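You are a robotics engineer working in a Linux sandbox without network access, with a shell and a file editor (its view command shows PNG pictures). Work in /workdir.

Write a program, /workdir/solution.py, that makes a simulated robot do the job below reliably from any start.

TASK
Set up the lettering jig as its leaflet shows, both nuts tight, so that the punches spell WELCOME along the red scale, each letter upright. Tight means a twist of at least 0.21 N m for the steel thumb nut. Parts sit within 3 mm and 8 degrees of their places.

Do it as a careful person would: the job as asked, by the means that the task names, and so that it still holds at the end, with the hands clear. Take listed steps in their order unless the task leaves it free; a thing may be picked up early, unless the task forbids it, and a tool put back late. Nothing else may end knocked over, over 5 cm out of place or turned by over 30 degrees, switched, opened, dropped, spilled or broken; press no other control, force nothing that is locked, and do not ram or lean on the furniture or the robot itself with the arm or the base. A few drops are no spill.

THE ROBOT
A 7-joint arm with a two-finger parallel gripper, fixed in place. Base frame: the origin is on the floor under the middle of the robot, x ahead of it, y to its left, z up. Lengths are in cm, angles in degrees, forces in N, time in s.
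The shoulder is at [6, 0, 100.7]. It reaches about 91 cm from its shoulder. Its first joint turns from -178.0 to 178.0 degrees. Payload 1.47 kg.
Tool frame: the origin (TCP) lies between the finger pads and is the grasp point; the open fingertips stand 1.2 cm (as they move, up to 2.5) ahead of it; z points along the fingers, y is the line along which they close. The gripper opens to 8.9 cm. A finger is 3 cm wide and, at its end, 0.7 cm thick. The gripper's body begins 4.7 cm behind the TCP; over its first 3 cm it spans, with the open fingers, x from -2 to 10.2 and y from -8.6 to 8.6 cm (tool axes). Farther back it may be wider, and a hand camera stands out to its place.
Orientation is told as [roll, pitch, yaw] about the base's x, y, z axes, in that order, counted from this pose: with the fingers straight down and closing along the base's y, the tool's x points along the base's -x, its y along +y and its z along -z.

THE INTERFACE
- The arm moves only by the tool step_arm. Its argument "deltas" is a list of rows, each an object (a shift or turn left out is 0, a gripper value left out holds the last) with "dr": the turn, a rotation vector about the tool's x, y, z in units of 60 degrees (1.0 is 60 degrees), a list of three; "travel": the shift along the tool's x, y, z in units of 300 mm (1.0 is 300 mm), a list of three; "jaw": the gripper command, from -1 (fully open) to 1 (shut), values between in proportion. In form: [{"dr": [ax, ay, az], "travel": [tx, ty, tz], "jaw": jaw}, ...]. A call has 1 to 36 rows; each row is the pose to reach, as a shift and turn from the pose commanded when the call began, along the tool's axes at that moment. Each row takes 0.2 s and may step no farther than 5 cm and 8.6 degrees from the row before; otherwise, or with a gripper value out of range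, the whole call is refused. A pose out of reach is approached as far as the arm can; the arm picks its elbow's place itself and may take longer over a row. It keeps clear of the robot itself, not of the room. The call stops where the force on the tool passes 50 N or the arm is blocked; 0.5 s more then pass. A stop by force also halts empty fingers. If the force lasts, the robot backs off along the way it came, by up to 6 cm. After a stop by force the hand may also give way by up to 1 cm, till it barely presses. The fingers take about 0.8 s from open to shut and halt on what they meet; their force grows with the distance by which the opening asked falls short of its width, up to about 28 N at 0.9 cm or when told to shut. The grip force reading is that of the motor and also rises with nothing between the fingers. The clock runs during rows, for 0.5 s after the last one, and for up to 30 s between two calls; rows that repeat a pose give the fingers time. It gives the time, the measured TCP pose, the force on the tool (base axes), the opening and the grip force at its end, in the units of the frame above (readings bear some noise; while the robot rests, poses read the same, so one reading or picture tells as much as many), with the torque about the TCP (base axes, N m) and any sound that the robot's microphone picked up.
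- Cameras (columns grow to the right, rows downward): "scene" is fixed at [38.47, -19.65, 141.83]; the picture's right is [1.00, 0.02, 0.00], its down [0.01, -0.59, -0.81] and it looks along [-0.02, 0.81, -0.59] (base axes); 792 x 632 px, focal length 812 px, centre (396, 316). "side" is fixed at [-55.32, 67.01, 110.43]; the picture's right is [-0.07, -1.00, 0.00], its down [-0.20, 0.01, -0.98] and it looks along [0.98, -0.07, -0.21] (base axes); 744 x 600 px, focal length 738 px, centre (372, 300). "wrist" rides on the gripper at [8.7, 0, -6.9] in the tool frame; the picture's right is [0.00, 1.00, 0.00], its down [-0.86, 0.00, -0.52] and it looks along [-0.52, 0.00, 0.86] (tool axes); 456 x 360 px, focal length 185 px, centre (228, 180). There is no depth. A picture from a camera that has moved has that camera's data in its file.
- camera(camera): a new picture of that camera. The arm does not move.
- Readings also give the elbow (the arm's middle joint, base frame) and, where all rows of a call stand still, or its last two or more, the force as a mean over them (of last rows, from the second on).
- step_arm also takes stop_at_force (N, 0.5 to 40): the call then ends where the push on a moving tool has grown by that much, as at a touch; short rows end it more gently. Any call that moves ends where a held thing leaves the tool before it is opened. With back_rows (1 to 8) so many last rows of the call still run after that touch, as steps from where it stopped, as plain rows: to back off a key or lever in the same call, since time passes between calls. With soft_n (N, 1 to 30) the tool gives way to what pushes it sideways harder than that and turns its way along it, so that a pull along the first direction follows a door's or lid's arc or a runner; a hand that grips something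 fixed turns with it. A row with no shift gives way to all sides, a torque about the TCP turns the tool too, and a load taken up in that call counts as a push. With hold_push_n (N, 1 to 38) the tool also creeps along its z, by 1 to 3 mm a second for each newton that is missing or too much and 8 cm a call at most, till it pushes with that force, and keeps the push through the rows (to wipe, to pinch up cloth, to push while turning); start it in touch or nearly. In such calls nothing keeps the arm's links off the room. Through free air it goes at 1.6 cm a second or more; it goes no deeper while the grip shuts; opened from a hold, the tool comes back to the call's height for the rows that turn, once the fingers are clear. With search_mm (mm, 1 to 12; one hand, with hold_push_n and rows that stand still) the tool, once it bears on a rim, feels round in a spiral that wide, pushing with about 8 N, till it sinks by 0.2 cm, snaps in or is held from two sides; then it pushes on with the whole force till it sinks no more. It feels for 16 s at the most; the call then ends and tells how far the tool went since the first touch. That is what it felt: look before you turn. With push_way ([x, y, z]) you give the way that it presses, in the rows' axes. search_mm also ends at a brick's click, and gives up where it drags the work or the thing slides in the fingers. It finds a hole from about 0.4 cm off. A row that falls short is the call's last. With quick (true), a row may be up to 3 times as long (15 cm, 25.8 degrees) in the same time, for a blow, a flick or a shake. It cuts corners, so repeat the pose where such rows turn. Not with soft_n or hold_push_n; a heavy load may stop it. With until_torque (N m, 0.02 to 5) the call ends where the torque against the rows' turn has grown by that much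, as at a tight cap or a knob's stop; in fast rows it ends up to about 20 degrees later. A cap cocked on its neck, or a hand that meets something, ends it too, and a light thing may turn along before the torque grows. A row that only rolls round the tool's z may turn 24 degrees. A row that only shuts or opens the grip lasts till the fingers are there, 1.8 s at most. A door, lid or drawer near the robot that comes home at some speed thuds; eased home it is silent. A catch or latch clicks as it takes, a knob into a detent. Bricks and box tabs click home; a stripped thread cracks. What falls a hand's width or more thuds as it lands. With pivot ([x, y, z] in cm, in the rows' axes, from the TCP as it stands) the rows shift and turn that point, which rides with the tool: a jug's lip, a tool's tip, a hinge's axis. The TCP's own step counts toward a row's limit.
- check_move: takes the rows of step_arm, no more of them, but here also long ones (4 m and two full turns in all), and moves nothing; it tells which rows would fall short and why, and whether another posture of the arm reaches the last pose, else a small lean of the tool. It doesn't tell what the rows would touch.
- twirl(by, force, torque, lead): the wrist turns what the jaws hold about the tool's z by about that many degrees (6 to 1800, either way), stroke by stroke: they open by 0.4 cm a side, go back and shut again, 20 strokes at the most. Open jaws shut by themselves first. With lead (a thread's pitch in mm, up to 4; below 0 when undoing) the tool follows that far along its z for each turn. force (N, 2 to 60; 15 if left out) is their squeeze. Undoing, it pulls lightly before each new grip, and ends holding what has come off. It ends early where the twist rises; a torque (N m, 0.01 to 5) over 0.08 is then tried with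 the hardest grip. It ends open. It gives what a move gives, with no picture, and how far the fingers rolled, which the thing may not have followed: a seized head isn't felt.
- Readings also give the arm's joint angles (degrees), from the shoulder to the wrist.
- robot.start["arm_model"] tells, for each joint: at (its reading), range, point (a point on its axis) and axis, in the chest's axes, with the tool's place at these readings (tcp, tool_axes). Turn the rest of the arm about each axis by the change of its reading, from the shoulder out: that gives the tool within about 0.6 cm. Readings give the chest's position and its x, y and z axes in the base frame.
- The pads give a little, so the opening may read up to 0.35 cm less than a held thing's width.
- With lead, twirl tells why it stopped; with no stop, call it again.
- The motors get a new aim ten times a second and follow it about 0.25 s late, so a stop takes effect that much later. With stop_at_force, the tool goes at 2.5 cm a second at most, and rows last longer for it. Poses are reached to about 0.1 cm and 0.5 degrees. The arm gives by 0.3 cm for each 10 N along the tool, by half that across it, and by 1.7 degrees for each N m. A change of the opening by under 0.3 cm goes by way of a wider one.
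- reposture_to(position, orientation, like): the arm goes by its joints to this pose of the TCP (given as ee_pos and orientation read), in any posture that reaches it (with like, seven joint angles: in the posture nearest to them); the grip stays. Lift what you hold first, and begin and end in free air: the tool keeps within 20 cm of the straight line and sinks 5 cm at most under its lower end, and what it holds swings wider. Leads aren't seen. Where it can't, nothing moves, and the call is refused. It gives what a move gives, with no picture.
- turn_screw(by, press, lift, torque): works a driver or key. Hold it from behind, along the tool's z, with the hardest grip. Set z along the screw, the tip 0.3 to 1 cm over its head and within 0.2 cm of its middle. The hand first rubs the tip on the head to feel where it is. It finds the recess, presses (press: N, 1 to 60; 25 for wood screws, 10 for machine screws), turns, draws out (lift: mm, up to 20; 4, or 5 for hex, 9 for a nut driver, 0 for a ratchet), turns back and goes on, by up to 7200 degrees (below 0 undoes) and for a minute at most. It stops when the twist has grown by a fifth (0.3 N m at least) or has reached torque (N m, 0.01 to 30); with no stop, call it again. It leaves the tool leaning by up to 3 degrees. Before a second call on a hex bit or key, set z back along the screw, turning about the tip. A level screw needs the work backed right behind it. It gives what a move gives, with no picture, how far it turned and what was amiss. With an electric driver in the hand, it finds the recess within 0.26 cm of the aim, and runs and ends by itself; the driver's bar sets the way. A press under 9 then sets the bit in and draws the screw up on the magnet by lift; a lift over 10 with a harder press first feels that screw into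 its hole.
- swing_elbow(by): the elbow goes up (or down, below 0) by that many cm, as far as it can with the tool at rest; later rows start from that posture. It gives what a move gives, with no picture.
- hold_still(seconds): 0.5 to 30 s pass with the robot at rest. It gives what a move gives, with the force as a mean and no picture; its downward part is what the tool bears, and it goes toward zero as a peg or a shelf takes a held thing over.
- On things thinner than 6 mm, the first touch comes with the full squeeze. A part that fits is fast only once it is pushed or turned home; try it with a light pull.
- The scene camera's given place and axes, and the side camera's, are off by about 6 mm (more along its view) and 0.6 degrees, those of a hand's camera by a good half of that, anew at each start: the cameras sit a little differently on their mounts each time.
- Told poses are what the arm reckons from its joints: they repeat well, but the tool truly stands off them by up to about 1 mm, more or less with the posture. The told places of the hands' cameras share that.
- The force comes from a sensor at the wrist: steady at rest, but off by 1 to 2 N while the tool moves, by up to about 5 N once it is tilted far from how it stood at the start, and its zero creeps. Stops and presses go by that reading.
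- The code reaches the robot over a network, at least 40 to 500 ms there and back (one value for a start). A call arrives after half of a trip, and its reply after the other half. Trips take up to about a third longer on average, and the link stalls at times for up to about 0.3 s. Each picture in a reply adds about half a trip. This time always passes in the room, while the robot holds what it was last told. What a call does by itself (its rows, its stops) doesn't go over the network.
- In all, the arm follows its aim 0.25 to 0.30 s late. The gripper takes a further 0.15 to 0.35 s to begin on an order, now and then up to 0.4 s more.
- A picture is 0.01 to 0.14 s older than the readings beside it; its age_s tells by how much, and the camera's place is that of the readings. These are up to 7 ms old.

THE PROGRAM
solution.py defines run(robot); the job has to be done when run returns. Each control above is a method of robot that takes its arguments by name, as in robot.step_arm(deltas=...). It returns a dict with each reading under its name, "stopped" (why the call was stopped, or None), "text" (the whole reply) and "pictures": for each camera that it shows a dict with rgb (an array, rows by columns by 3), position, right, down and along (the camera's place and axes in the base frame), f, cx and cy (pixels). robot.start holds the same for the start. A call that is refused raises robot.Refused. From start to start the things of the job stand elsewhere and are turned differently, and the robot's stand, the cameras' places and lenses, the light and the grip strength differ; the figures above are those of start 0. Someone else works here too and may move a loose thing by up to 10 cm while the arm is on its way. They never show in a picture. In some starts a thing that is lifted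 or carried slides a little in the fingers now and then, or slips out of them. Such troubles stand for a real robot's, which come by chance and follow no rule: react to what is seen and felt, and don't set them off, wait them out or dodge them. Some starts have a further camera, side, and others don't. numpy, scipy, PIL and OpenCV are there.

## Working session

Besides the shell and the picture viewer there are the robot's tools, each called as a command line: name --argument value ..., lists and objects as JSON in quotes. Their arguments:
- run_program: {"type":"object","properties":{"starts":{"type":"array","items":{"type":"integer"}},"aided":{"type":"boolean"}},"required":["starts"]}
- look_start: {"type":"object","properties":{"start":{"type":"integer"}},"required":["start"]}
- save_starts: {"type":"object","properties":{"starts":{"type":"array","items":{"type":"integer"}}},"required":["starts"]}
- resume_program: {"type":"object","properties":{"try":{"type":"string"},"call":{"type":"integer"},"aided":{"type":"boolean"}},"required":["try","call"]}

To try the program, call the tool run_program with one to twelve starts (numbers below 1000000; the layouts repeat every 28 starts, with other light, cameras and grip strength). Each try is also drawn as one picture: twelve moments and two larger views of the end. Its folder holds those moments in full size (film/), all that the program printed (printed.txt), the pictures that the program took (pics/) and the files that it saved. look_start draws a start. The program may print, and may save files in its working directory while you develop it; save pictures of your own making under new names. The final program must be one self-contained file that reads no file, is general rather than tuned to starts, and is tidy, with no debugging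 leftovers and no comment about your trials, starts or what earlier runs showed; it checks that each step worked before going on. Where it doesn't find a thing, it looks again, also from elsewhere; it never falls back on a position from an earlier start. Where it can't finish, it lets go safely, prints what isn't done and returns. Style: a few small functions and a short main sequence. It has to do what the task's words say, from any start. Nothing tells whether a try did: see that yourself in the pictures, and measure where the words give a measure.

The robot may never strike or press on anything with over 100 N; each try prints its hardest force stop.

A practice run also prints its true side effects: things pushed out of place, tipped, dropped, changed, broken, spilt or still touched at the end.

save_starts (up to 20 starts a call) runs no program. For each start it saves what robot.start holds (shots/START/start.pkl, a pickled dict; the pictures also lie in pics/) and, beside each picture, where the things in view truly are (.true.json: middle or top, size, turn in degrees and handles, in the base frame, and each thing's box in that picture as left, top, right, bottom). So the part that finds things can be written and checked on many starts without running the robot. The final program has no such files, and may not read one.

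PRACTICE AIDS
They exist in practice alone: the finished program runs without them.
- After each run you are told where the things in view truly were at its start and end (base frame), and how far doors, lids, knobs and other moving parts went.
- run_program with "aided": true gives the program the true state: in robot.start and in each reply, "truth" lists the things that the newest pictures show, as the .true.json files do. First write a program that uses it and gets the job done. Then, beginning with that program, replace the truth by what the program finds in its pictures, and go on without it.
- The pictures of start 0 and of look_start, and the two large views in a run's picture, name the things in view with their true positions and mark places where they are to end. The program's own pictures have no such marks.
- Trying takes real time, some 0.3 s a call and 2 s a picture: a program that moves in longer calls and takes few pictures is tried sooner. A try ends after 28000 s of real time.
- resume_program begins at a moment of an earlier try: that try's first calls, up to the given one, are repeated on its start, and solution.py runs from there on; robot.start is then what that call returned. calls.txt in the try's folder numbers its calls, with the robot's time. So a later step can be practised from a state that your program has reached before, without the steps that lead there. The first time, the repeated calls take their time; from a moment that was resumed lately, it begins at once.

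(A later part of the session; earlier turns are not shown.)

View /workdir/pics/m0.png

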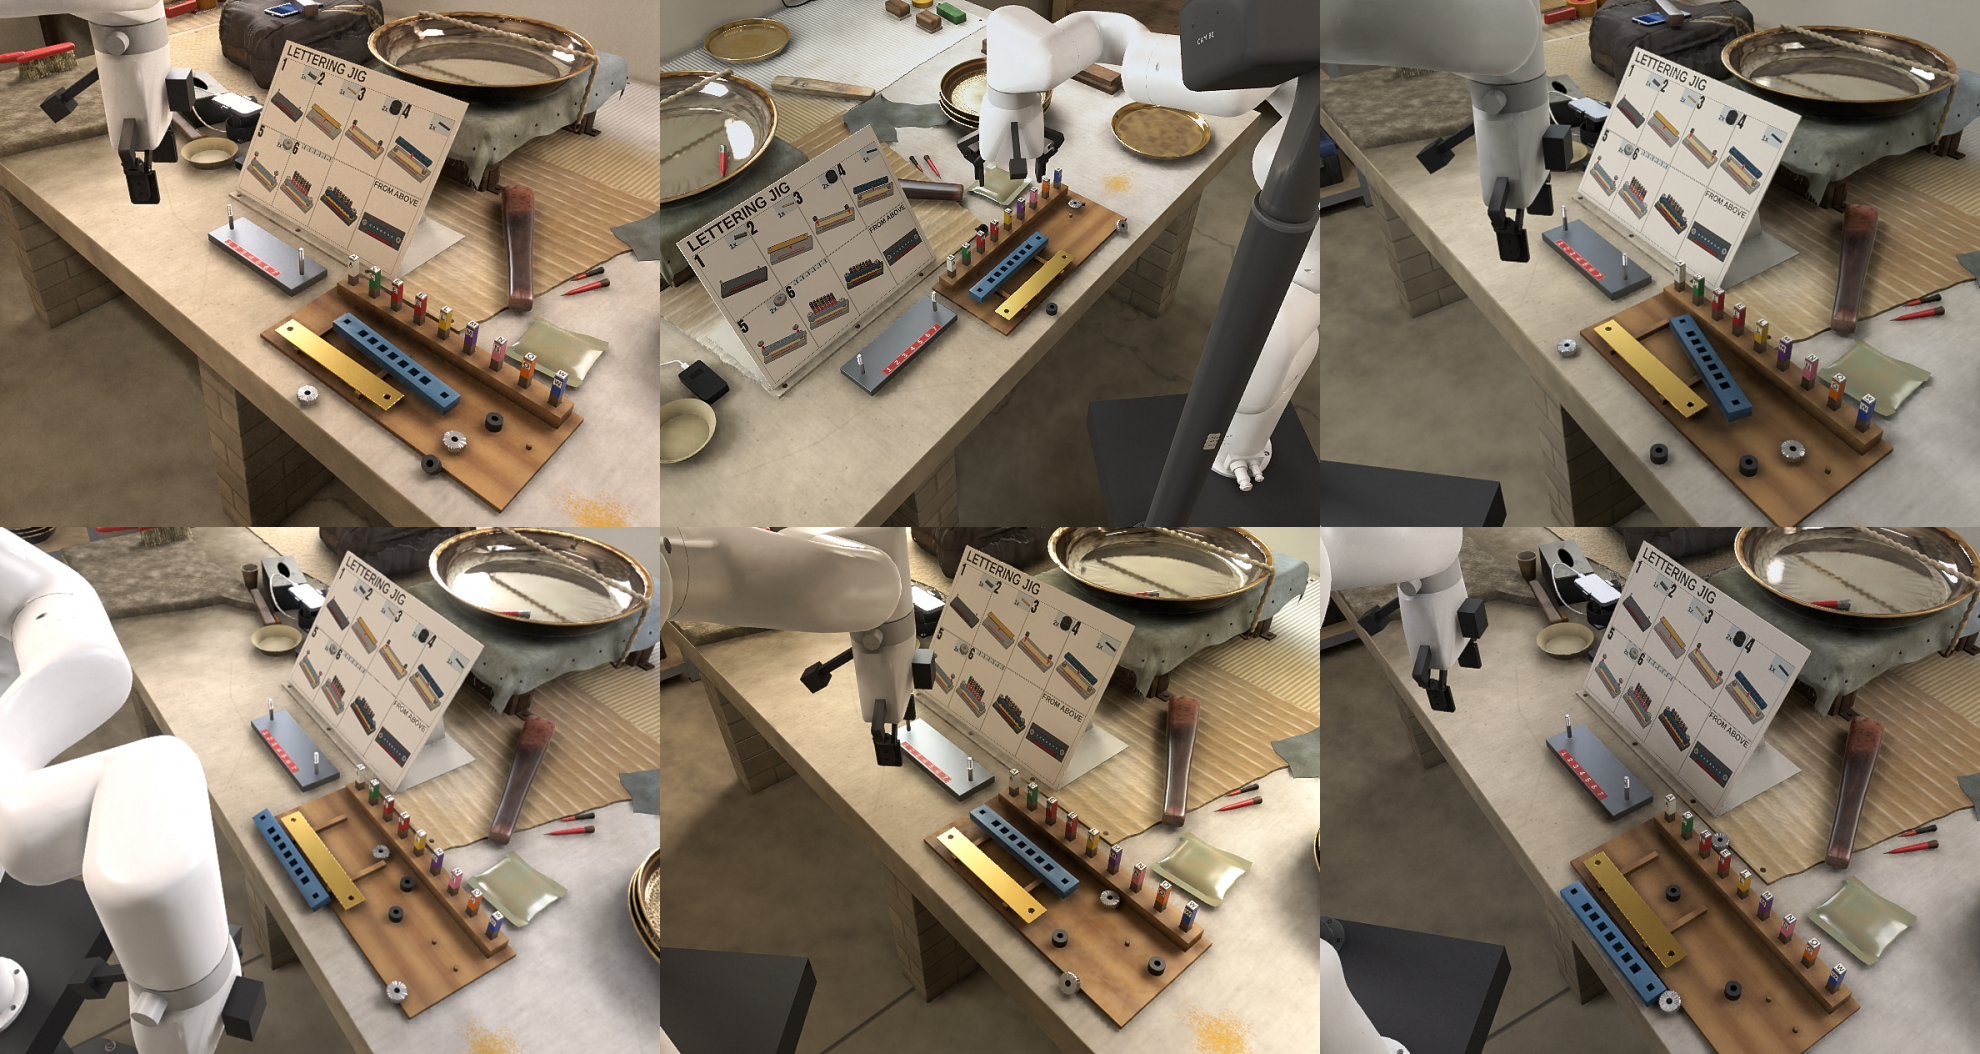

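View /workdir/pics/m6.png

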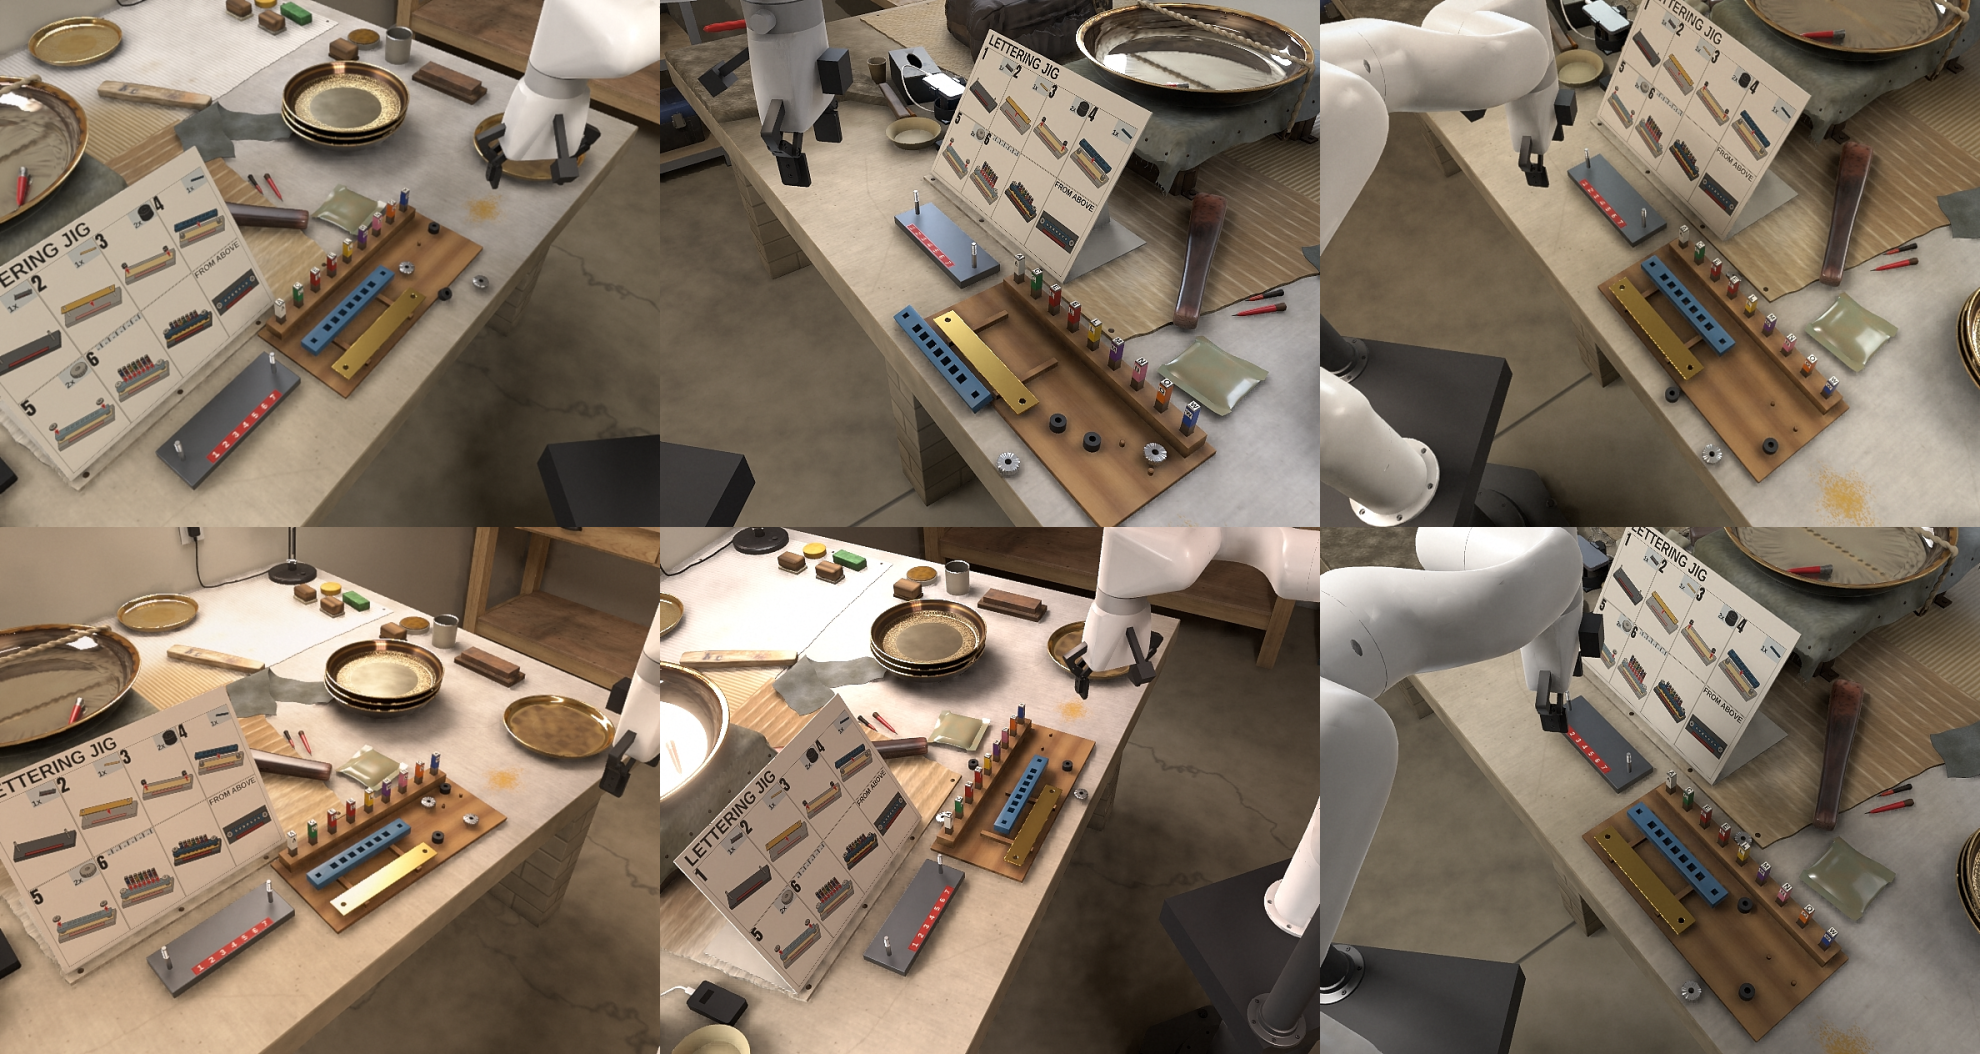

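View /workdir/pics/m12.png

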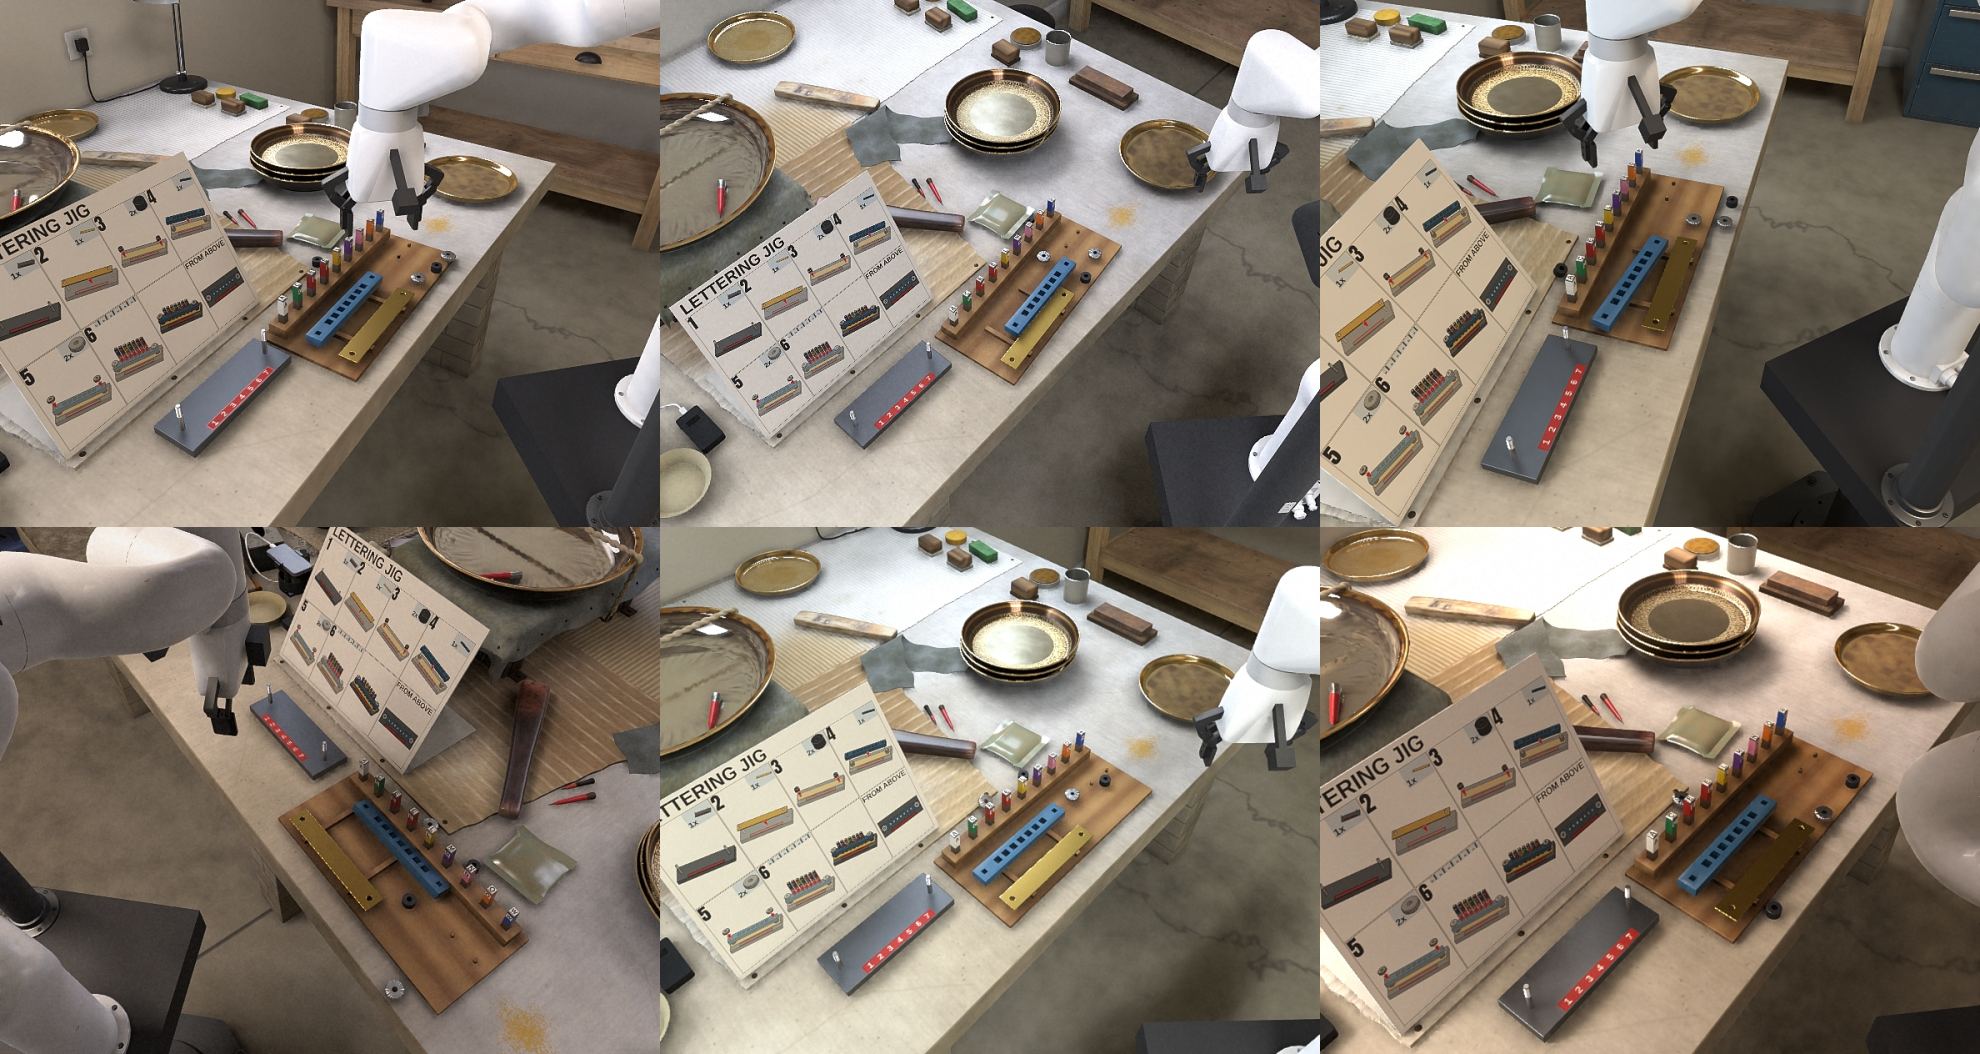

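View /workdir/pics/m18.png

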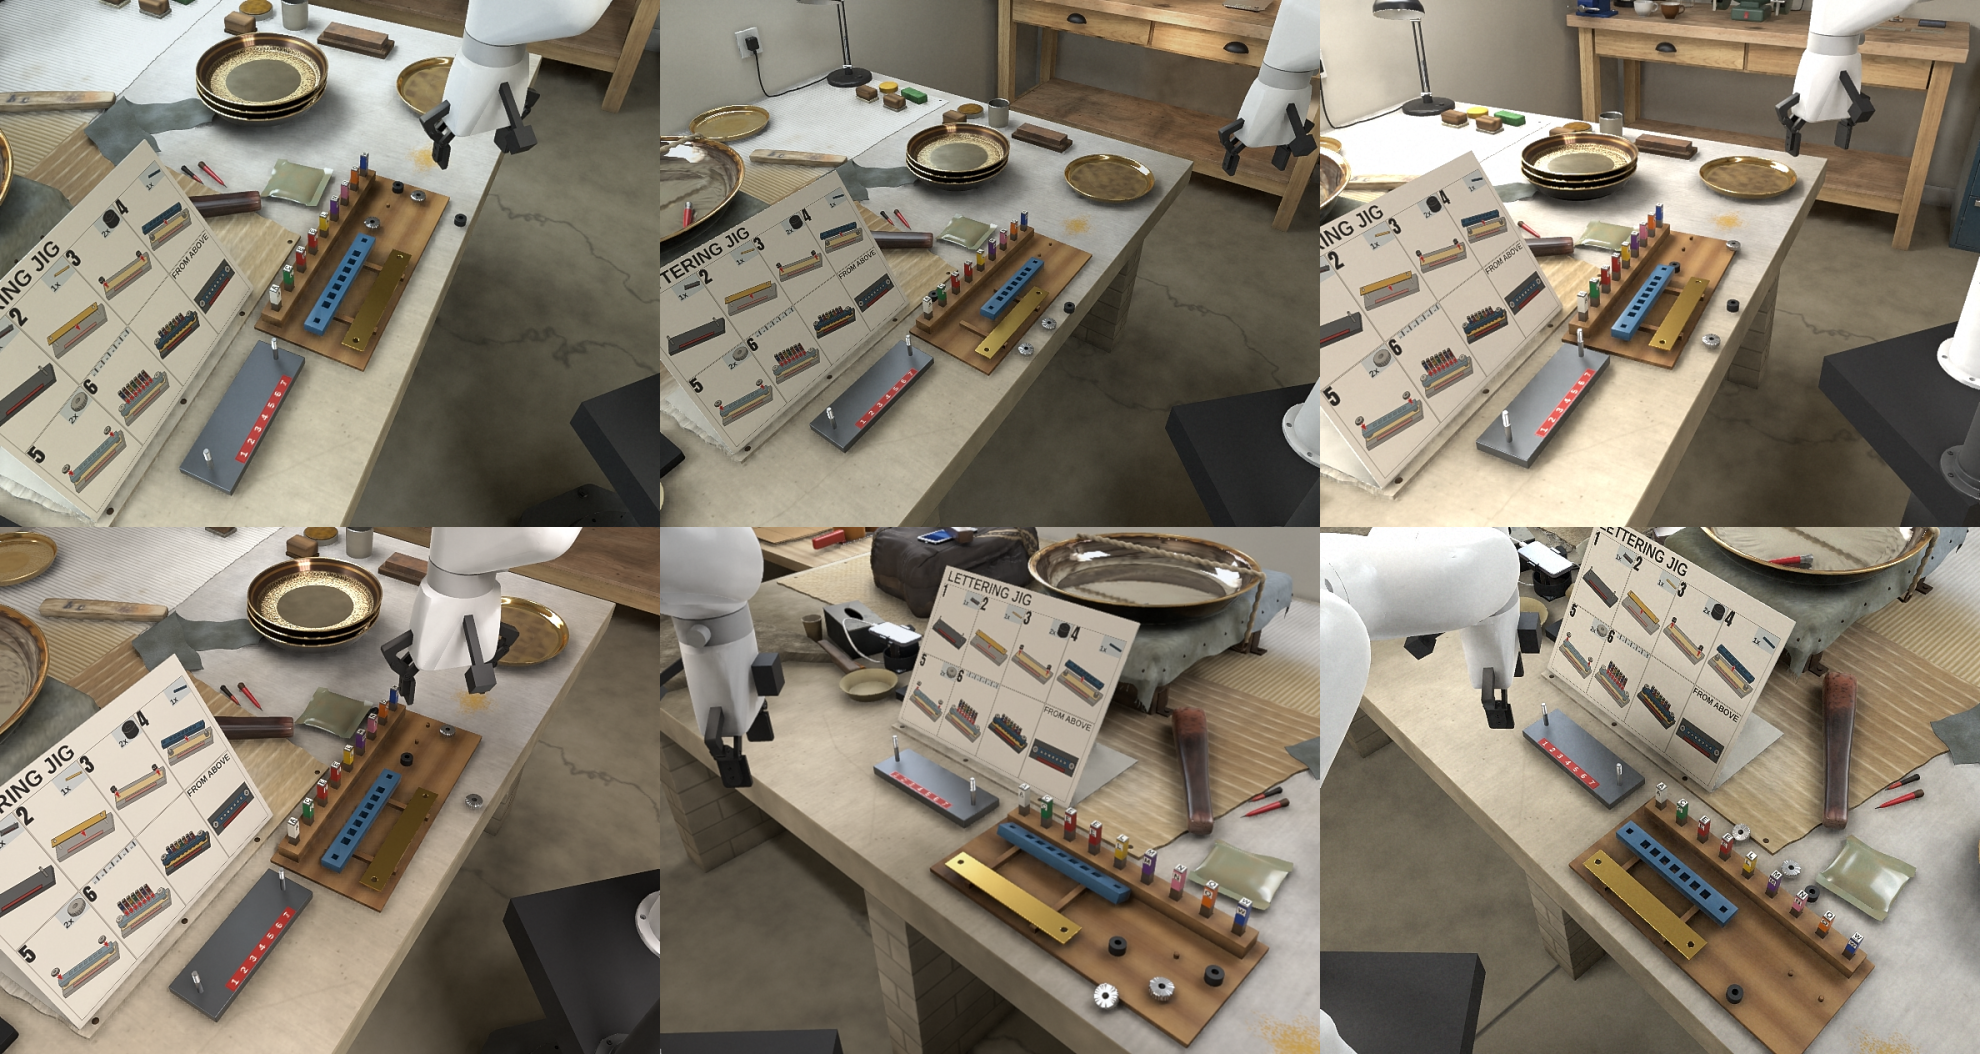

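View /workdir/pics/m24.png

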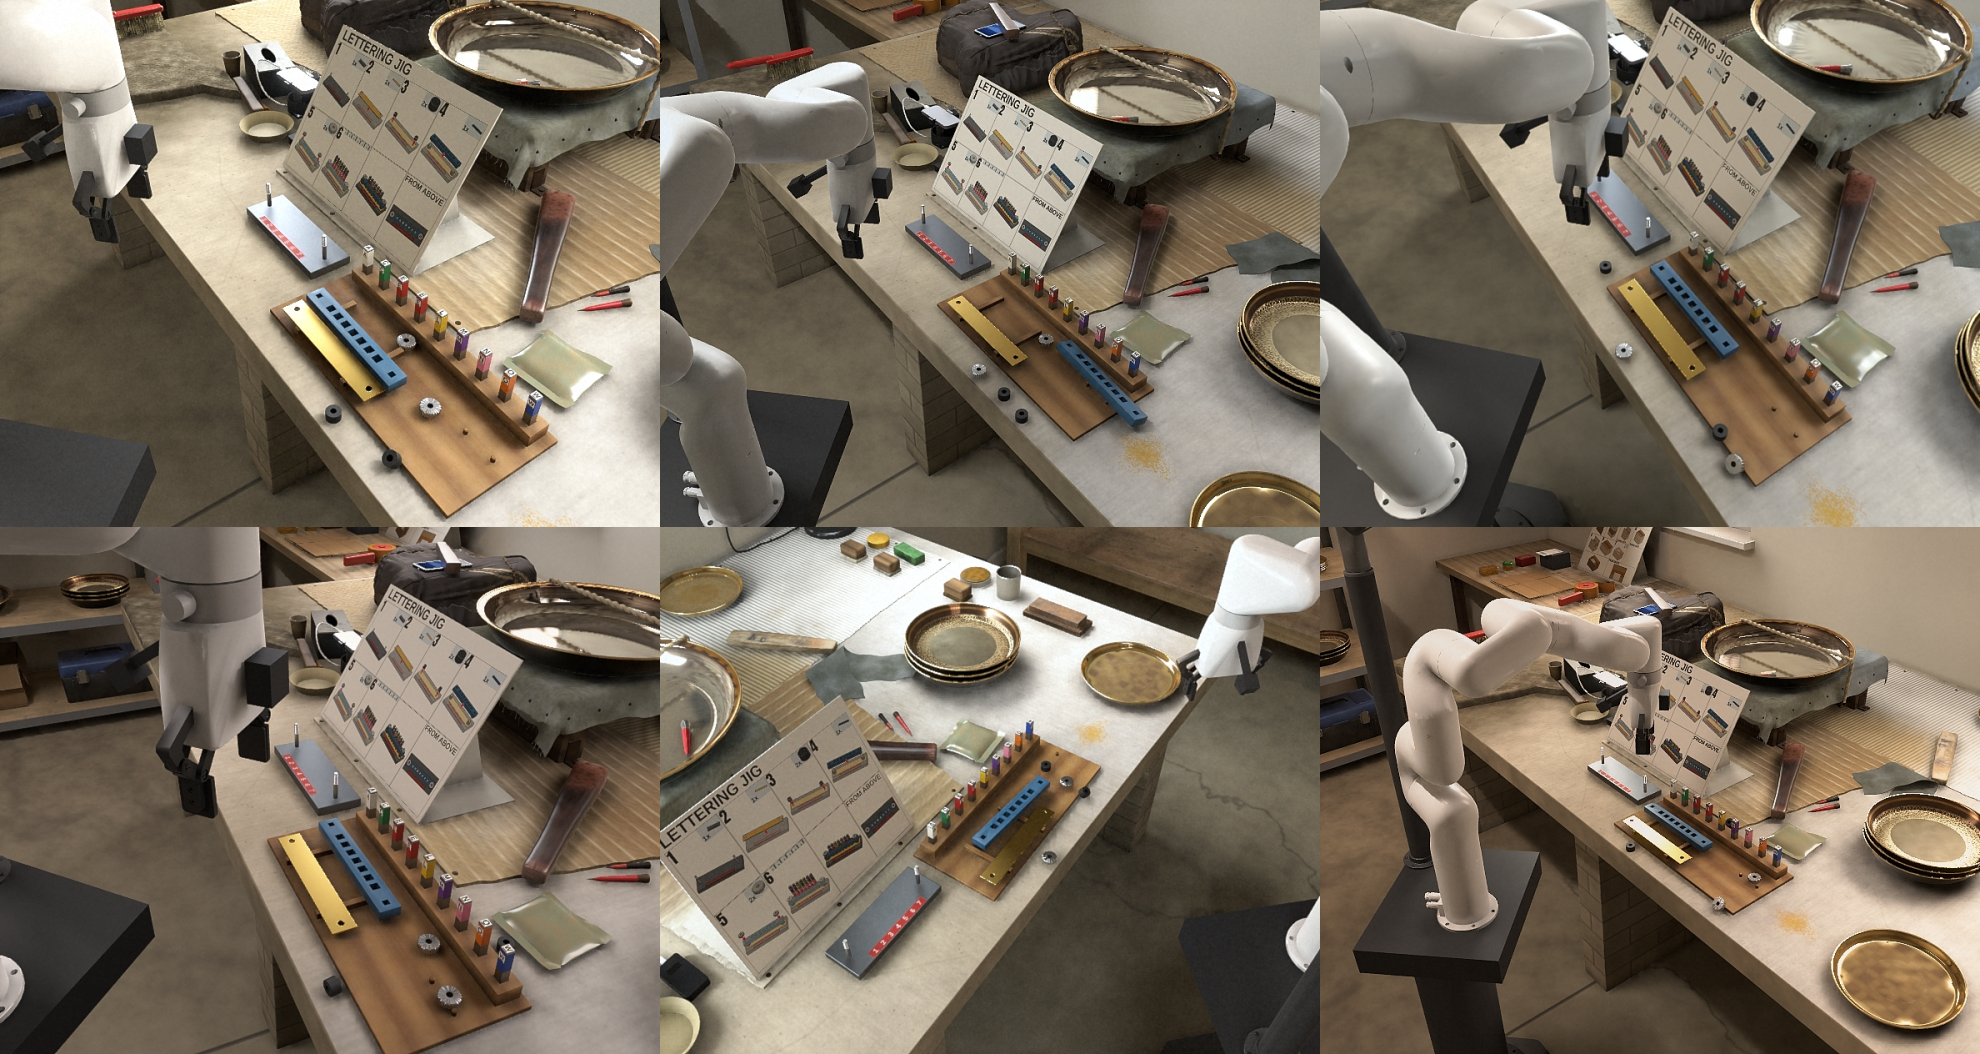

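```bash
cd /workdir; cat > tab.py <<'E'
import pickle,json,numpy as np,glob
def things(i):
    out=[]
    for c in ['scene','wrist','side']:
        try: t=json.load(open(f'/workdir/shots/{i}/pics/000_{c}.true.json'))['things']
        except: continue
        for x in t:
            if not any(o['name']==x['name'] and np.allclose(o['centre'],x['centre'],atol=.3) for o in out): out.append(x)
    return out
if __name__=='__main__':
  for i in range(28):
    T=things(i)
    if i+28<40:
        for x in things(i+28):
            if not any(o['name']==x['name'] and np.allclose(o['centre'],x['centre'],atol=.5) for o in T): T.append(x)
    p=[x for x in T if x['name']=='blank door plate'][0]
    P=[x for x in T if 'punch' in x['name'] and 'letter' in x['name']]
    g=[x for x in P if 'green' in x['name']][0]; b=[x for x in P if 'blue' in x['name']][0]
    u=np.array(b['centre'][:2])-g['centre'][:2]; u/=np.linalg.norm(u); v=np.array([-u[1],u[0]])
    yaw=np.degrees(np.arctan2(u[1],u[0]))
    o=np.array(g['centre'][:2])+u*13.2-v*7
    bb=[x for x in T if x['name']=='punch board']
    print(i,'o',o.round(1),'yaw %.1f'%yaw, [(x['centre'],x['yaw']) for x in bb])
    s=''
    for x in sorted(T,key=lambda x:x['name']):
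        if 'letter' in x['name'] and i>0: continue
        d=np.array(x['centre'][:2])-o
        s+='%s(%.1f,%.1f,%.1f y%d t%d) '%(x['name'].split()[-1][:5] if 'letter' not in x['name'] else x['name'][:6],d@u,d@v,x['centre'][2]-74,(x['yaw']-yaw+180)%360-180,x['tilt'])
    print('    ',s)
E
python3 tab.py; python3 -c "
import cv2
a=cv2.imread('shots/22/pics/000_scene.png')[30:340,270:590]
b=cv2.imread('shots/18/pics/000_scene.png')[160:632,0:350]
import numpy as np
cv2.imwrite('pics/l1.png',cv2.resize(b,None,fx=2.6,fy=2.6,interpolation=cv2.INTER_CUBIC))
"
```

```text
0 o [47.5 47.2] yaw -43.9 [([47.5, 47.2, 75.5], -44.0)]
     space(11.7,-10.3,1.1 y-17 t32) space(13.4,0.1,1.5 y-177 t0) plate(-8.0,-6.6,1.9 y0 t0) bar(-2.3,-1.3,2.6 y-5 t0) blue l(17.5,7.0,4.4 y0 t0) green (-13.2,7.0,4.4 y0 t0) anvil(-35.7,4.2,3.3 y-1 t0) orange(13.2,7.0,4.4 y0 t0) pink l(8.7,7.0,4.4 y0 t0) board(-0.0,-0.0,1.5 y0 t0) purple(4.3,7.0,4.4 y0 t0) red le(-8.9,7.0,4.4 y0 t0) red le(-4.4,7.0,4.4 y0 t0) nut(11.8,-6.0,1.4 y0 t0) nut(-7.1,-12.9,0.6 y89 t0) white (-17.7,7.0,4.4 y0 t0) yellow(-0.0,7.0,4.4 y0 t0) 
1 o [53.5 26. ] yaw -45.3 [([53.6, 26.0, 75.5], -45.0)]
     space(-2.2,12.1,1.2 y72 t35) space(-10.5,-12.3,0.7 y124 t0) plate(-8.0,-6.6,1.9 y0 t0) bar(-7.9,-0.0,2.6 y0 t0) anvil(-35.0,4.1,3.3 y0 t0) board(0.1,0.1,1.5 y0 t0) nut(16.7,1.3,1.4 y-46 t0) nut(17.6,-10.0,1.1 y136 t43) 
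2 o [41.1 40.7] yaw -44.6 [([41.1, 40.7, 75.5], -45.0)]Traceback (most recent call last):
  File "/workdir/tab.py", line 28, in <module>
    s+='%s(%.1f,%.1f,%.1f y%d t%d) '%(x['name'].split()[-1][:5] if 'letter' not in x['name'] else x['name'][:6],d@u,d@v,x['centre'][2]-74,(x['yaw']-yaw+180)%360-180,x['tilt'])
                                                                                                                                           ~^^^^^^^
KeyError: 'yaw'
```

View /workdir/pics/l1.png

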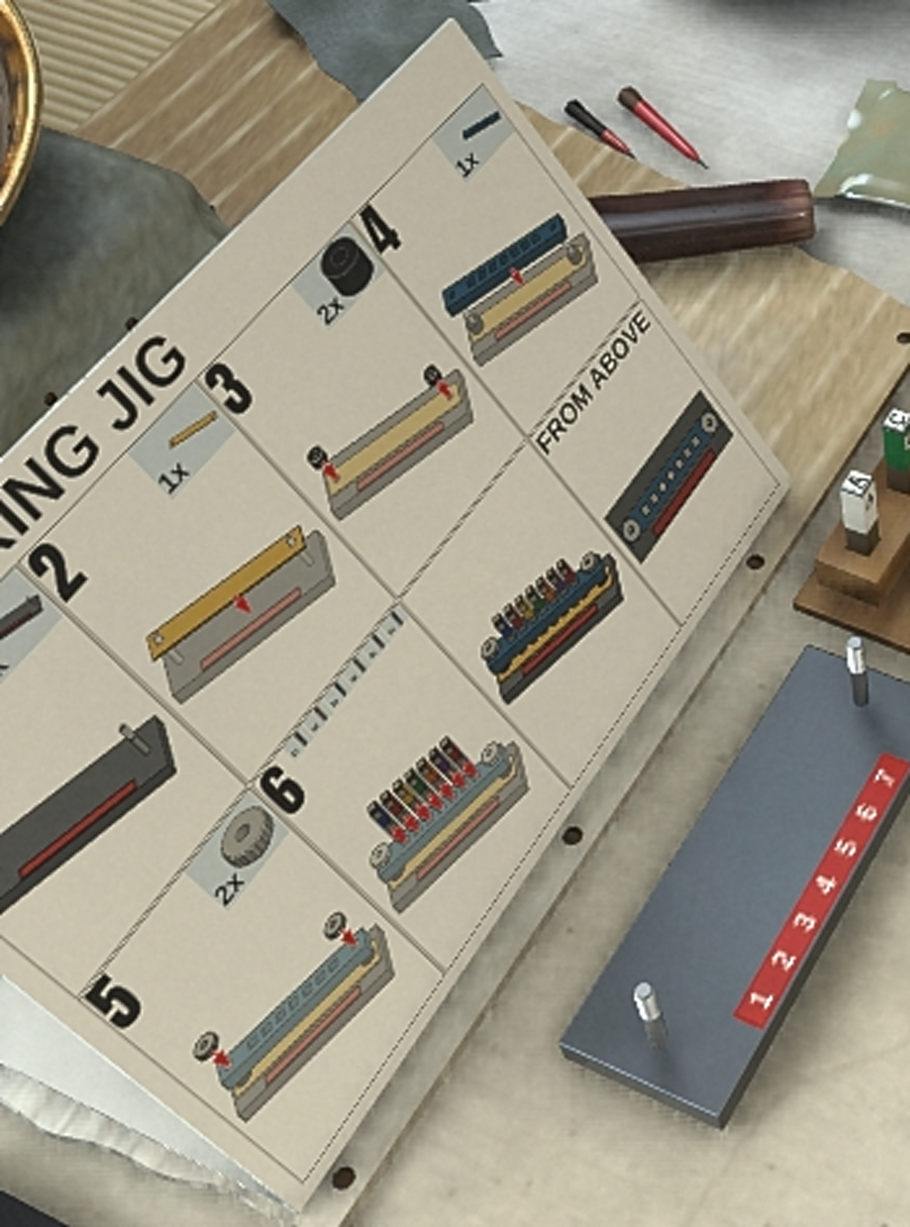

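```bash
cd /workdir; sed -i "s/(x\['yaw'\]-yaw+180)%360-180,x\['tilt'\]/(x.get('yaw',yaw)-yaw+180)%360-180,x.get('tilt',-1)/" tab.py; python3 tab.py | cut -c1-420; cat shots/2/pics/000_scene.true.json | python3 -c "
import json,sys
for x in json.load(sys.stdin)['things']:
    if 'yaw' not in x: print(x)"
```

```text
0 o [47.5 47.2] yaw -43.9 [([47.5, 47.2, 75.5], -44.0)]
     space(11.7,-10.3,1.1 y-17 t32) space(13.4,0.1,1.5 y-177 t0) plate(-8.0,-6.6,1.9 y0 t0) bar(-2.3,-1.3,2.6 y-5 t0) blue l(17.5,7.0,4.4 y0 t0) green (-13.2,7.0,4.4 y0 t0) anvil(-35.7,4.2,3.3 y-1 t0) orange(13.2,7.0,4.4 y0 t0) pink l(8.7,7.0,4.4 y0 t0) board(-0.0,-0.0,1.5 y0 t0) purple(4.3,7.0,4.4 y0 t0) red le(-8.9,7.0,4.4 y0 t0) red le(-4.4,7.0,4.4 y0 t0) nut(11.8,-6.0,1.4 y0 t0) nut(-7.1,-12.9,0.6 y89 t0) white (
1 o [53.5 26. ] yaw -45.3 [([53.6, 26.0, 75.5], -45.0)]
     space(-2.2,12.1,1.2 y72 t35) space(-10.5,-12.3,0.7 y124 t0) plate(-8.0,-6.6,1.9 y0 t0) bar(-7.9,-0.0,2.6 y0 t0) anvil(-35.0,4.1,3.3 y0 t0) board(0.1,0.1,1.5 y0 t0) nut(16.7,1.3,1.4 y-46 t0) nut(17.6,-10.0,1.1 y136 t43) 
2 o [41.1 40.7] yaw -44.6 [([41.1, 40.7, 75.5], -45.0)]
     chalk(11.6,17.6,0.7 y0 t-1) space(4.3,-13.9,0.7 y-67 t0) space(12.6,-7.0,1.5 y74 t0) plate(-8.0,-6.5,1.9 y0 t0) bar(-2.8,-0.1,2.6 y161 t5) board(0.0,-0.0,1.5 y0 t0) nut(14.3,-1.4,1.4 y-91 t0) nut(-18.9,-12.8,0.6 y-108 t0) 
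3 o [54.8 34. ] yaw -44.7 [([54.9, 34.0, 75.5], -45.0)]
     space(3.4,2.6,1.5 y145 t0) space(7.1,-2.1,1.5 y71 t0) plate(-7.9,-6.6,1.9 y0 t0) bar(-11.1,-10.8,1.3 y0 t17) board(0.1,0.0,1.5 y0 t0) nut(-4.0,2.5,1.4 y-1 t0) nut(17.5,-9.2,1.4 y-14 t0) 
4 o [50.2 36.1] yaw -45.0 [([50.2, 36.1, 75.5], -45.0)]
     space(7.1,-6.5,1.5 y-157 t0) space(18.5,0.1,1.5 y0 t0) plate(-8.0,-6.6,1.9 y0 t0) bar(-8.0,-0.1,2.6 y0 t0) anvil(-35.5,4.5,3.3 y0 t0) board(0.0,-0.0,1.5 y0 t0) nut(7.2,3.6,1.4 y2 t0) nut(12.8,-10.2,1.1 y119 t45) 
5 o [43.1 29. ] yaw -45.0 [([43.1, 29.0, 75.5], -45.0)]
     space(10.2,-3.0,1.5 y-126 t0) space(-6.6,-0.3,1.5 y-145 t0) plate(-8.0,-6.6,1.9 y0 t0) bar(-5.7,-11.8,0.8 y2 t0) anvil(-35.5,4.5,3.3 y0 t0) leafl(-36.0,24.0,13.9 y0 t0) board(0.0,-0.0,1.5 y0 t0) nut(-10.7,11.8,0.7 y-5 t6) nut(6.5,-10.5,0.8 y-66 t13) 
6 o [47.9 42.3] yaw -44.7 [([48.0, 42.3, 75.5], -45.0)]
     chalk(12.8,16.7,0.7 y0 t-1) space(6.1,-10.2,1.1 y-10 t33) space(18.5,0.1,1.5 y0 t0) plate(-8.0,-6.6,1.9 y0 t0) bar(-8.0,0.0,2.6 y0 t0) board(0.1,0.0,1.5 y0 t0) nut(6.4,-1.7,1.4 y59 t0) nut(12.8,-13.6,0.6 y-117 t0) 
7 o [53.9 40.3] yaw -45.1 [([53.9, 40.2, 75.5], -45.0)]
     space(6.6,-4.7,1.5 y169 t0) space(11.4,-3.0,1.5 y-154 t0) plate(-7.9,-6.6,1.9 y0 t0) bar(-12.5,-10.9,1.2 y-179 t17) anvil(-35.1,3.8,3.3 y0 t0) board(0.1,-0.0,1.5 y0 t0) nut(7.5,-13.3,0.6 y-112 t0) nut(17.2,2.1,1.4 y38 t0) 
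8 o [50.2 29. ] yaw -45.0 [([50.2, 29.0, 75.5], -45.0)]
     space(18.2,-4.7,1.5 y-134 t0) space(2.9,-11.2,0.7 y-178 t0) plate(-8.0,-6.6,1.9 y0 t0) bar(-8.0,-0.0,2.6 y0 t0) anvil(-35.5,4.5,3.3 y0 t0) leafl(-36.0,24.0,13.9 y0 t0) board(0.0,-0.0,1.5 y0 t0) nut(-7.8,10.5,1.0 y-3 t32) nut(14.0,-12.4,0.6 y-85 t0) 
9 o [ 67.7 -14.9] yaw -92.6 [([67.7, -14.9, 75.5], -93.0)]
     space(17.3,3.3,1.5 y127 t0) space(6.2,-5.3,1.5 y96 t0) plate(-8.0,-6.7,1.9 y0 t0) bar(-8.0,-0.1,2.6 y0 t0) board(0.0,-0.0,1.5 y0 t0) nut(11.5,2.2,1.4 y44 t0) nut(14.2,-6.2,1.4 y-105 t0) 
10 o [50.2 36.1] yaw -45.0 [([50.2, 36.1, 75.5], -45.0)]
     space(10.3,-6.7,1.5 y-14 t0) space(3.3,11.9,0.7 y-29 t0) plate(-8.0,-6.6,1.9 y0 t0) bar(-1.9,-1.5,2.6 y1 t0) anvil(-35.5,4.5,3.3 y0 t0) board(0.0,-0.0,1.5 y0 t0) nut(-13.4,10.5,0.8 y170 t13) nut(4.2,-12.0,0.6 y92 t0) 
11 o [43.1 36.1] yaw -45.0 [([43.1, 36.1, 75.5], -45.0)]
     space(15.3,-6.1,1.5 y-11 t0) space(5.5,2.9,1.5 y166 t0) plate(-8.0,-6.6,1.9 y0 t0) bar(-7.9,-0.0,2.6 y0 t0) anvil(-35.5,4.5,3.3 y0 t0) board(0.0,-0.0,1.5 y0 t0) nut(-3.6,11.1,0.6 y53 t0) nut(10.3,-12.1,0.6 y-124 t0) 
12 o [41.7 36.5] yaw -43.6 [([41.7, 36.5, 75.5], -44.0)]
     space(3.3,13.6,0.7 y-15 t0) space(13.4,-8.2,1.5 y117 t0) plate(-8.0,-6.6,1.9 y0 t0) bar(-8.1,0.0,2.6 y0 t0) board(-0.0,-0.1,1.5 y0 t0) nut(7.9,-6.8,1.4 y-177 t0) nut(18.2,-8.6,1.4 y128 t0) 
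13 o [47.5 40. ] yaw -38.7 []
     space(8.1,-7.8,1.5 y-138 t0) space(14.8,10.3,1.1 y-99 t32) plate(-7.9,-6.6,1.9 y0 t0) bar(-1.7,-3.2,2.6 y179 t0) nut(7.8,2.3,1.4 y19 t0) nut(14.8,-6.2,1.4 y47 t0) 
14 o [46.7 25.5] yaw -45.0 [([46.7, 25.5, 75.5], -45.0)]
     space(-10.3,12.2,1.1 y-103 t27) space(16.7,-11.9,0.7 y-143 t0) plate(-8.0,-6.6,1.9 y0 t0) bar(-10.4,-0.6,2.6 y171 t0) board(0.0,-0.0,1.5 y0 t0) nut(10.3,-11.9,0.6 y-64 t0) nut(8.3,-6.4,1.4 y67 t0) 
15 o [46.7 32.5] yaw -44.9 [([46.7, 32.5, 75.5], -45.0)]
     space(5.2,-1.6,1.5 y-166 t0) space(6.6,11.3,0.7 y104 t0) plate(-8.1,-6.7,1.9 y0 t0) bar(-3.1,3.4,2.1 y0 t21) anvil(-35.6,4.5,3.3 y0 t0) board(0.0,-0.0,1.5 y0 t0) nut(-3.7,10.9,0.6 y-69 t0) nut(14.6,-12.4,0.6 y3 t0) 
16 o [53.7 32.5] yaw -44.9 [([53.7, 32.5, 75.5], -45.0)]
     space(5.8,11.7,0.7 y44 t0) space(15.6,-1.5,1.5 y-165 t0) plate(-8.0,-6.6,1.9 y0 t0) bar(-8.0,0.1,2.6 y0 t0) board(0.0,-0.0,1.5 y0 t0) nut(-4.8,12.4,1.1 y-96 t40) nut(8.0,0.9,1.4 y-51 t0) 
17 o [50.2 29. ] yaw -45.0 [([50.2, 29.0, 75.5], -45.0)]
     space(-13.2,-11.0,0.7 y-85 t0) space(16.2,-7.8,1.5 y-24 t0) plate(-8.0,-6.6,1.9 y0 t0) bar(-8.0,-0.0,2.6 y0 t0) board(0.0,-0.0,1.5 y0 t0) nut(-3.9,11.9,0.7 y-128 t6) nut(6.6,-7.8,1.4 y141 t0) 
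18 o [53.8 41. ] yaw -45.8 [([53.8, 41.0, 75.5], -46.0)]
     space(15.8,-13.1,0.7 y119 t0) space(18.5,0.2,1.5 y0 t0) plate(-8.0,-6.6,1.9 y0 t0) bar(-8.0,-0.0,2.6 y0 t0) board(-0.0,0.0,1.5 y0 t0) nut(7.4,0.9,1.4 y63 t0) nut(17.6,-4.2,1.4 y-23 t0) 
19 o [50.2 43.1] yaw -44.9 []
     space(-10.4,11.7,0.7 y-54 t0) space(2.3,-13.4,0.7 y-83 t0) plate(-8.0,-6.6,1.9 y0 t0) bar(-0.1,-1.6,2.5 y-177 t5) nut(-12.5,-12.0,0.6 y15 t0) nut(-4.3,-12.3,0.6 y81 t0) 
20 o [43.6 38.2] yaw -42.0 [([43.6, 38.2, 75.5], -42.0)]
     space(5.6,-0.6,1.5 y72 t0) space(-1.6,-13.9,0.7 y-87 t0) plate(-8.0,-6.5,1.9 y0 t0) bar(-8.0,0.1,2.6 y0 t0) board(-0.0,0.0,1.5 y0 t0) nut(-12.8,-13.2,0.6 y-153 t0) nut(17.9,-8.9,1.4 y-114 t0) 
21 o [40.1 34.2] yaw -41.6 [([40.1, 34.2, 75.5], -42.0)]
     space(16.6,10.3,1.1 y95 t31) space(8.2,-0.2,1.5 y63 t0) plate(-8.1,-6.6,1.9 y0 t0) bar(-8.0,-0.0,2.6 y0 t0) board(-0.0,-0.0,1.5 y0 t0) nut(18.2,-3.7,1.4 y29 t0) nut(5.2,-13.8,0.6 y-18 t0) 
22 o [46.7 39.6] yaw -45.0 []
     space(7.5,-3.8,1.5 y124 t0) space(18.5,0.2,1.5 y0 t0) plate(-8.0,-6.6,1.9 y0 t0) bar(-7.3,3.1,2.2 y0 t24) anvil(-35.5,4.5,3.3 y0 t0) nut(11.0,-10.5,1.0 y-106 t29) nut(15.1,-5.7,1.4 y169 t0) 
23 o [49.3 28.1] yaw -44.3 []
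     space(10.0,-7.5,1.5 y118 t0) space(8.0,12.3,0.7 y179 t0) plate(-8.1,-6.6,1.9 y0 t0) bar(-8.0,0.0,2.6 y0 t0) anvil(-35.5,6.2,3.3 y0 t0) leafl(-35.8,25.6,13.9 y0 t0) nut(-6.1,13.2,0.9 y-179 t22) nut(3.3,13.6,0.6 y-9 t0) 
24 o [46.7 40.4] yaw -45.0 [([46.7, 40.4, 75.5], -45.0)]
     space(11.5,-10.3,1.1 y-64 t32) space(1.4,-12.4,0.7 y43 t0) plate(-8.0,-6.6,1.9 y0 t0) bar(-7.3,-3.0,2.6 y179 t0) anvil(-35.0,3.9,3.3 y0 t0) board(0.0,-0.0,1.5 y0 t0) nut(-2.7,3.3,1.4 y91 t0) nut(8.3,-1.5,1.4 y63 t0) 
25 o [47.8 40.2] yaw -45.7 [([47.8, 40.2, 75.5], -46.0)]
     space(12.0,-13.4,0.7 y-92 t0) space(6.3,-12.9,0.7 y148 t0) plate(-8.0,-6.6,1.9 y0 t0) bar(14.7,1.9,2.1 y-4 t18) anvil(-36.0,2.8,3.3 y0 t0) board(-0.0,0.0,1.5 y0 t0) nut(-0.8,-13.4,0.6 y50 t0) nut(0.9,1.1,1.4 y90 t0) 
26 o [44.4 30. ] yaw -44.9 [([44.5, 30.0, 75.5], -45.0)]
     space(12.2,-9.2,1.5 y-164 t0) space(-24.9,-7.3,0.7 y-39 t0) plate(-8.0,-6.6,1.9 y0 t0) bar(-7.9,-0.0,2.6 y0 t0) anvil(-35.7,3.0,3.3 y0 t0) board(0.1,0.0,1.5 y0 t0) nut(-7.6,-13.8,0.6 y-103 t0) nut(17.2,-10.0,1.2 y129 t45) 
27 o [46.7 32.5] yaw -44.9 [([46.7, 32.5, 75.5], -45.0)]
     space(9.6,-11.4,1.0 y8 t90) space(11.9,12.1,0.7 y145 t0) plate(-8.1,-6.7,1.9 y0 t0) bar(-8.1,-0.0,2.6 y0 t0) board(0.0,-0.0,1.5 y0 t0) nut(8.6,2.4,1.4 y-44 t0) nut(16.7,0.5,1.4 y140 t0) 
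```

look_start --start 23

```text
t: 0.0
ee_pos: [20.87, 45.96, 100.08]
orientation: [0.0, 0.0, 0.0]
ft_force: [0.0, 0.0, 0.0]
torque: [0.0, 0.0, 0.0]
finger_gap: 8.88
finger_force: 0.1
joint angles: [69.5, 1.4, 2.6, 109.7, -0.1, 68.9, -107.9]
elbow: [7.89, 5.7, 129.89]
chest position: [0.02, 0.01, 100.7]
chest axes: [[1.0, 0.0004, 0.0], [-0.0004, 1.0, 0.0], [0.0, 0.0, 1.0]]
pictures: runs/003_start23/pics/000_scene.png, runs/003_start23/pics/000_wrist.png, runs/003_start23/pics/000_side.png
```

```bash
cd /workdir; python3 -c "
import cv2, numpy as np, json
a=cv2.imread('shots/0/pics/000_scene.png')[290:510,390:720]
cv2.imwrite('pics/l1.png',cv2.resize(a,None,fx=4,fy=4,interpolation=cv2.INTER_CUBIC))
from tab import things
for i in [5,2]:
  for x in things(i):
    if 'leaf' in x['name'] or 'chalk' in x['name']: print(x)
print(set(x['name'] for i in range(40) for x in things(i)))
"
```

```text
{'name': 'jig leaflet', 'centre': [34.6, 71.4, 87.9], 'size': [42.0, 19.3, 26.5], 'yaw': -45.0, 'tilt': 0, 'foot_top_z': [74.6, 101.1], 'box': [315, 16, 589, 349]}
{'blank door plate', 'purple letter punch', 'yellow letter punch', 'bag of polishing chalk', 'pink letter punch', 'blue letter punch', 'blue guide bar', 'steel thumb nut', 'jig anvil', 'orange letter punch', 'punch board', 'jig leaflet', 'black spacer', 'red letter punch', 'green letter punch', 'white letter punch'}
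```

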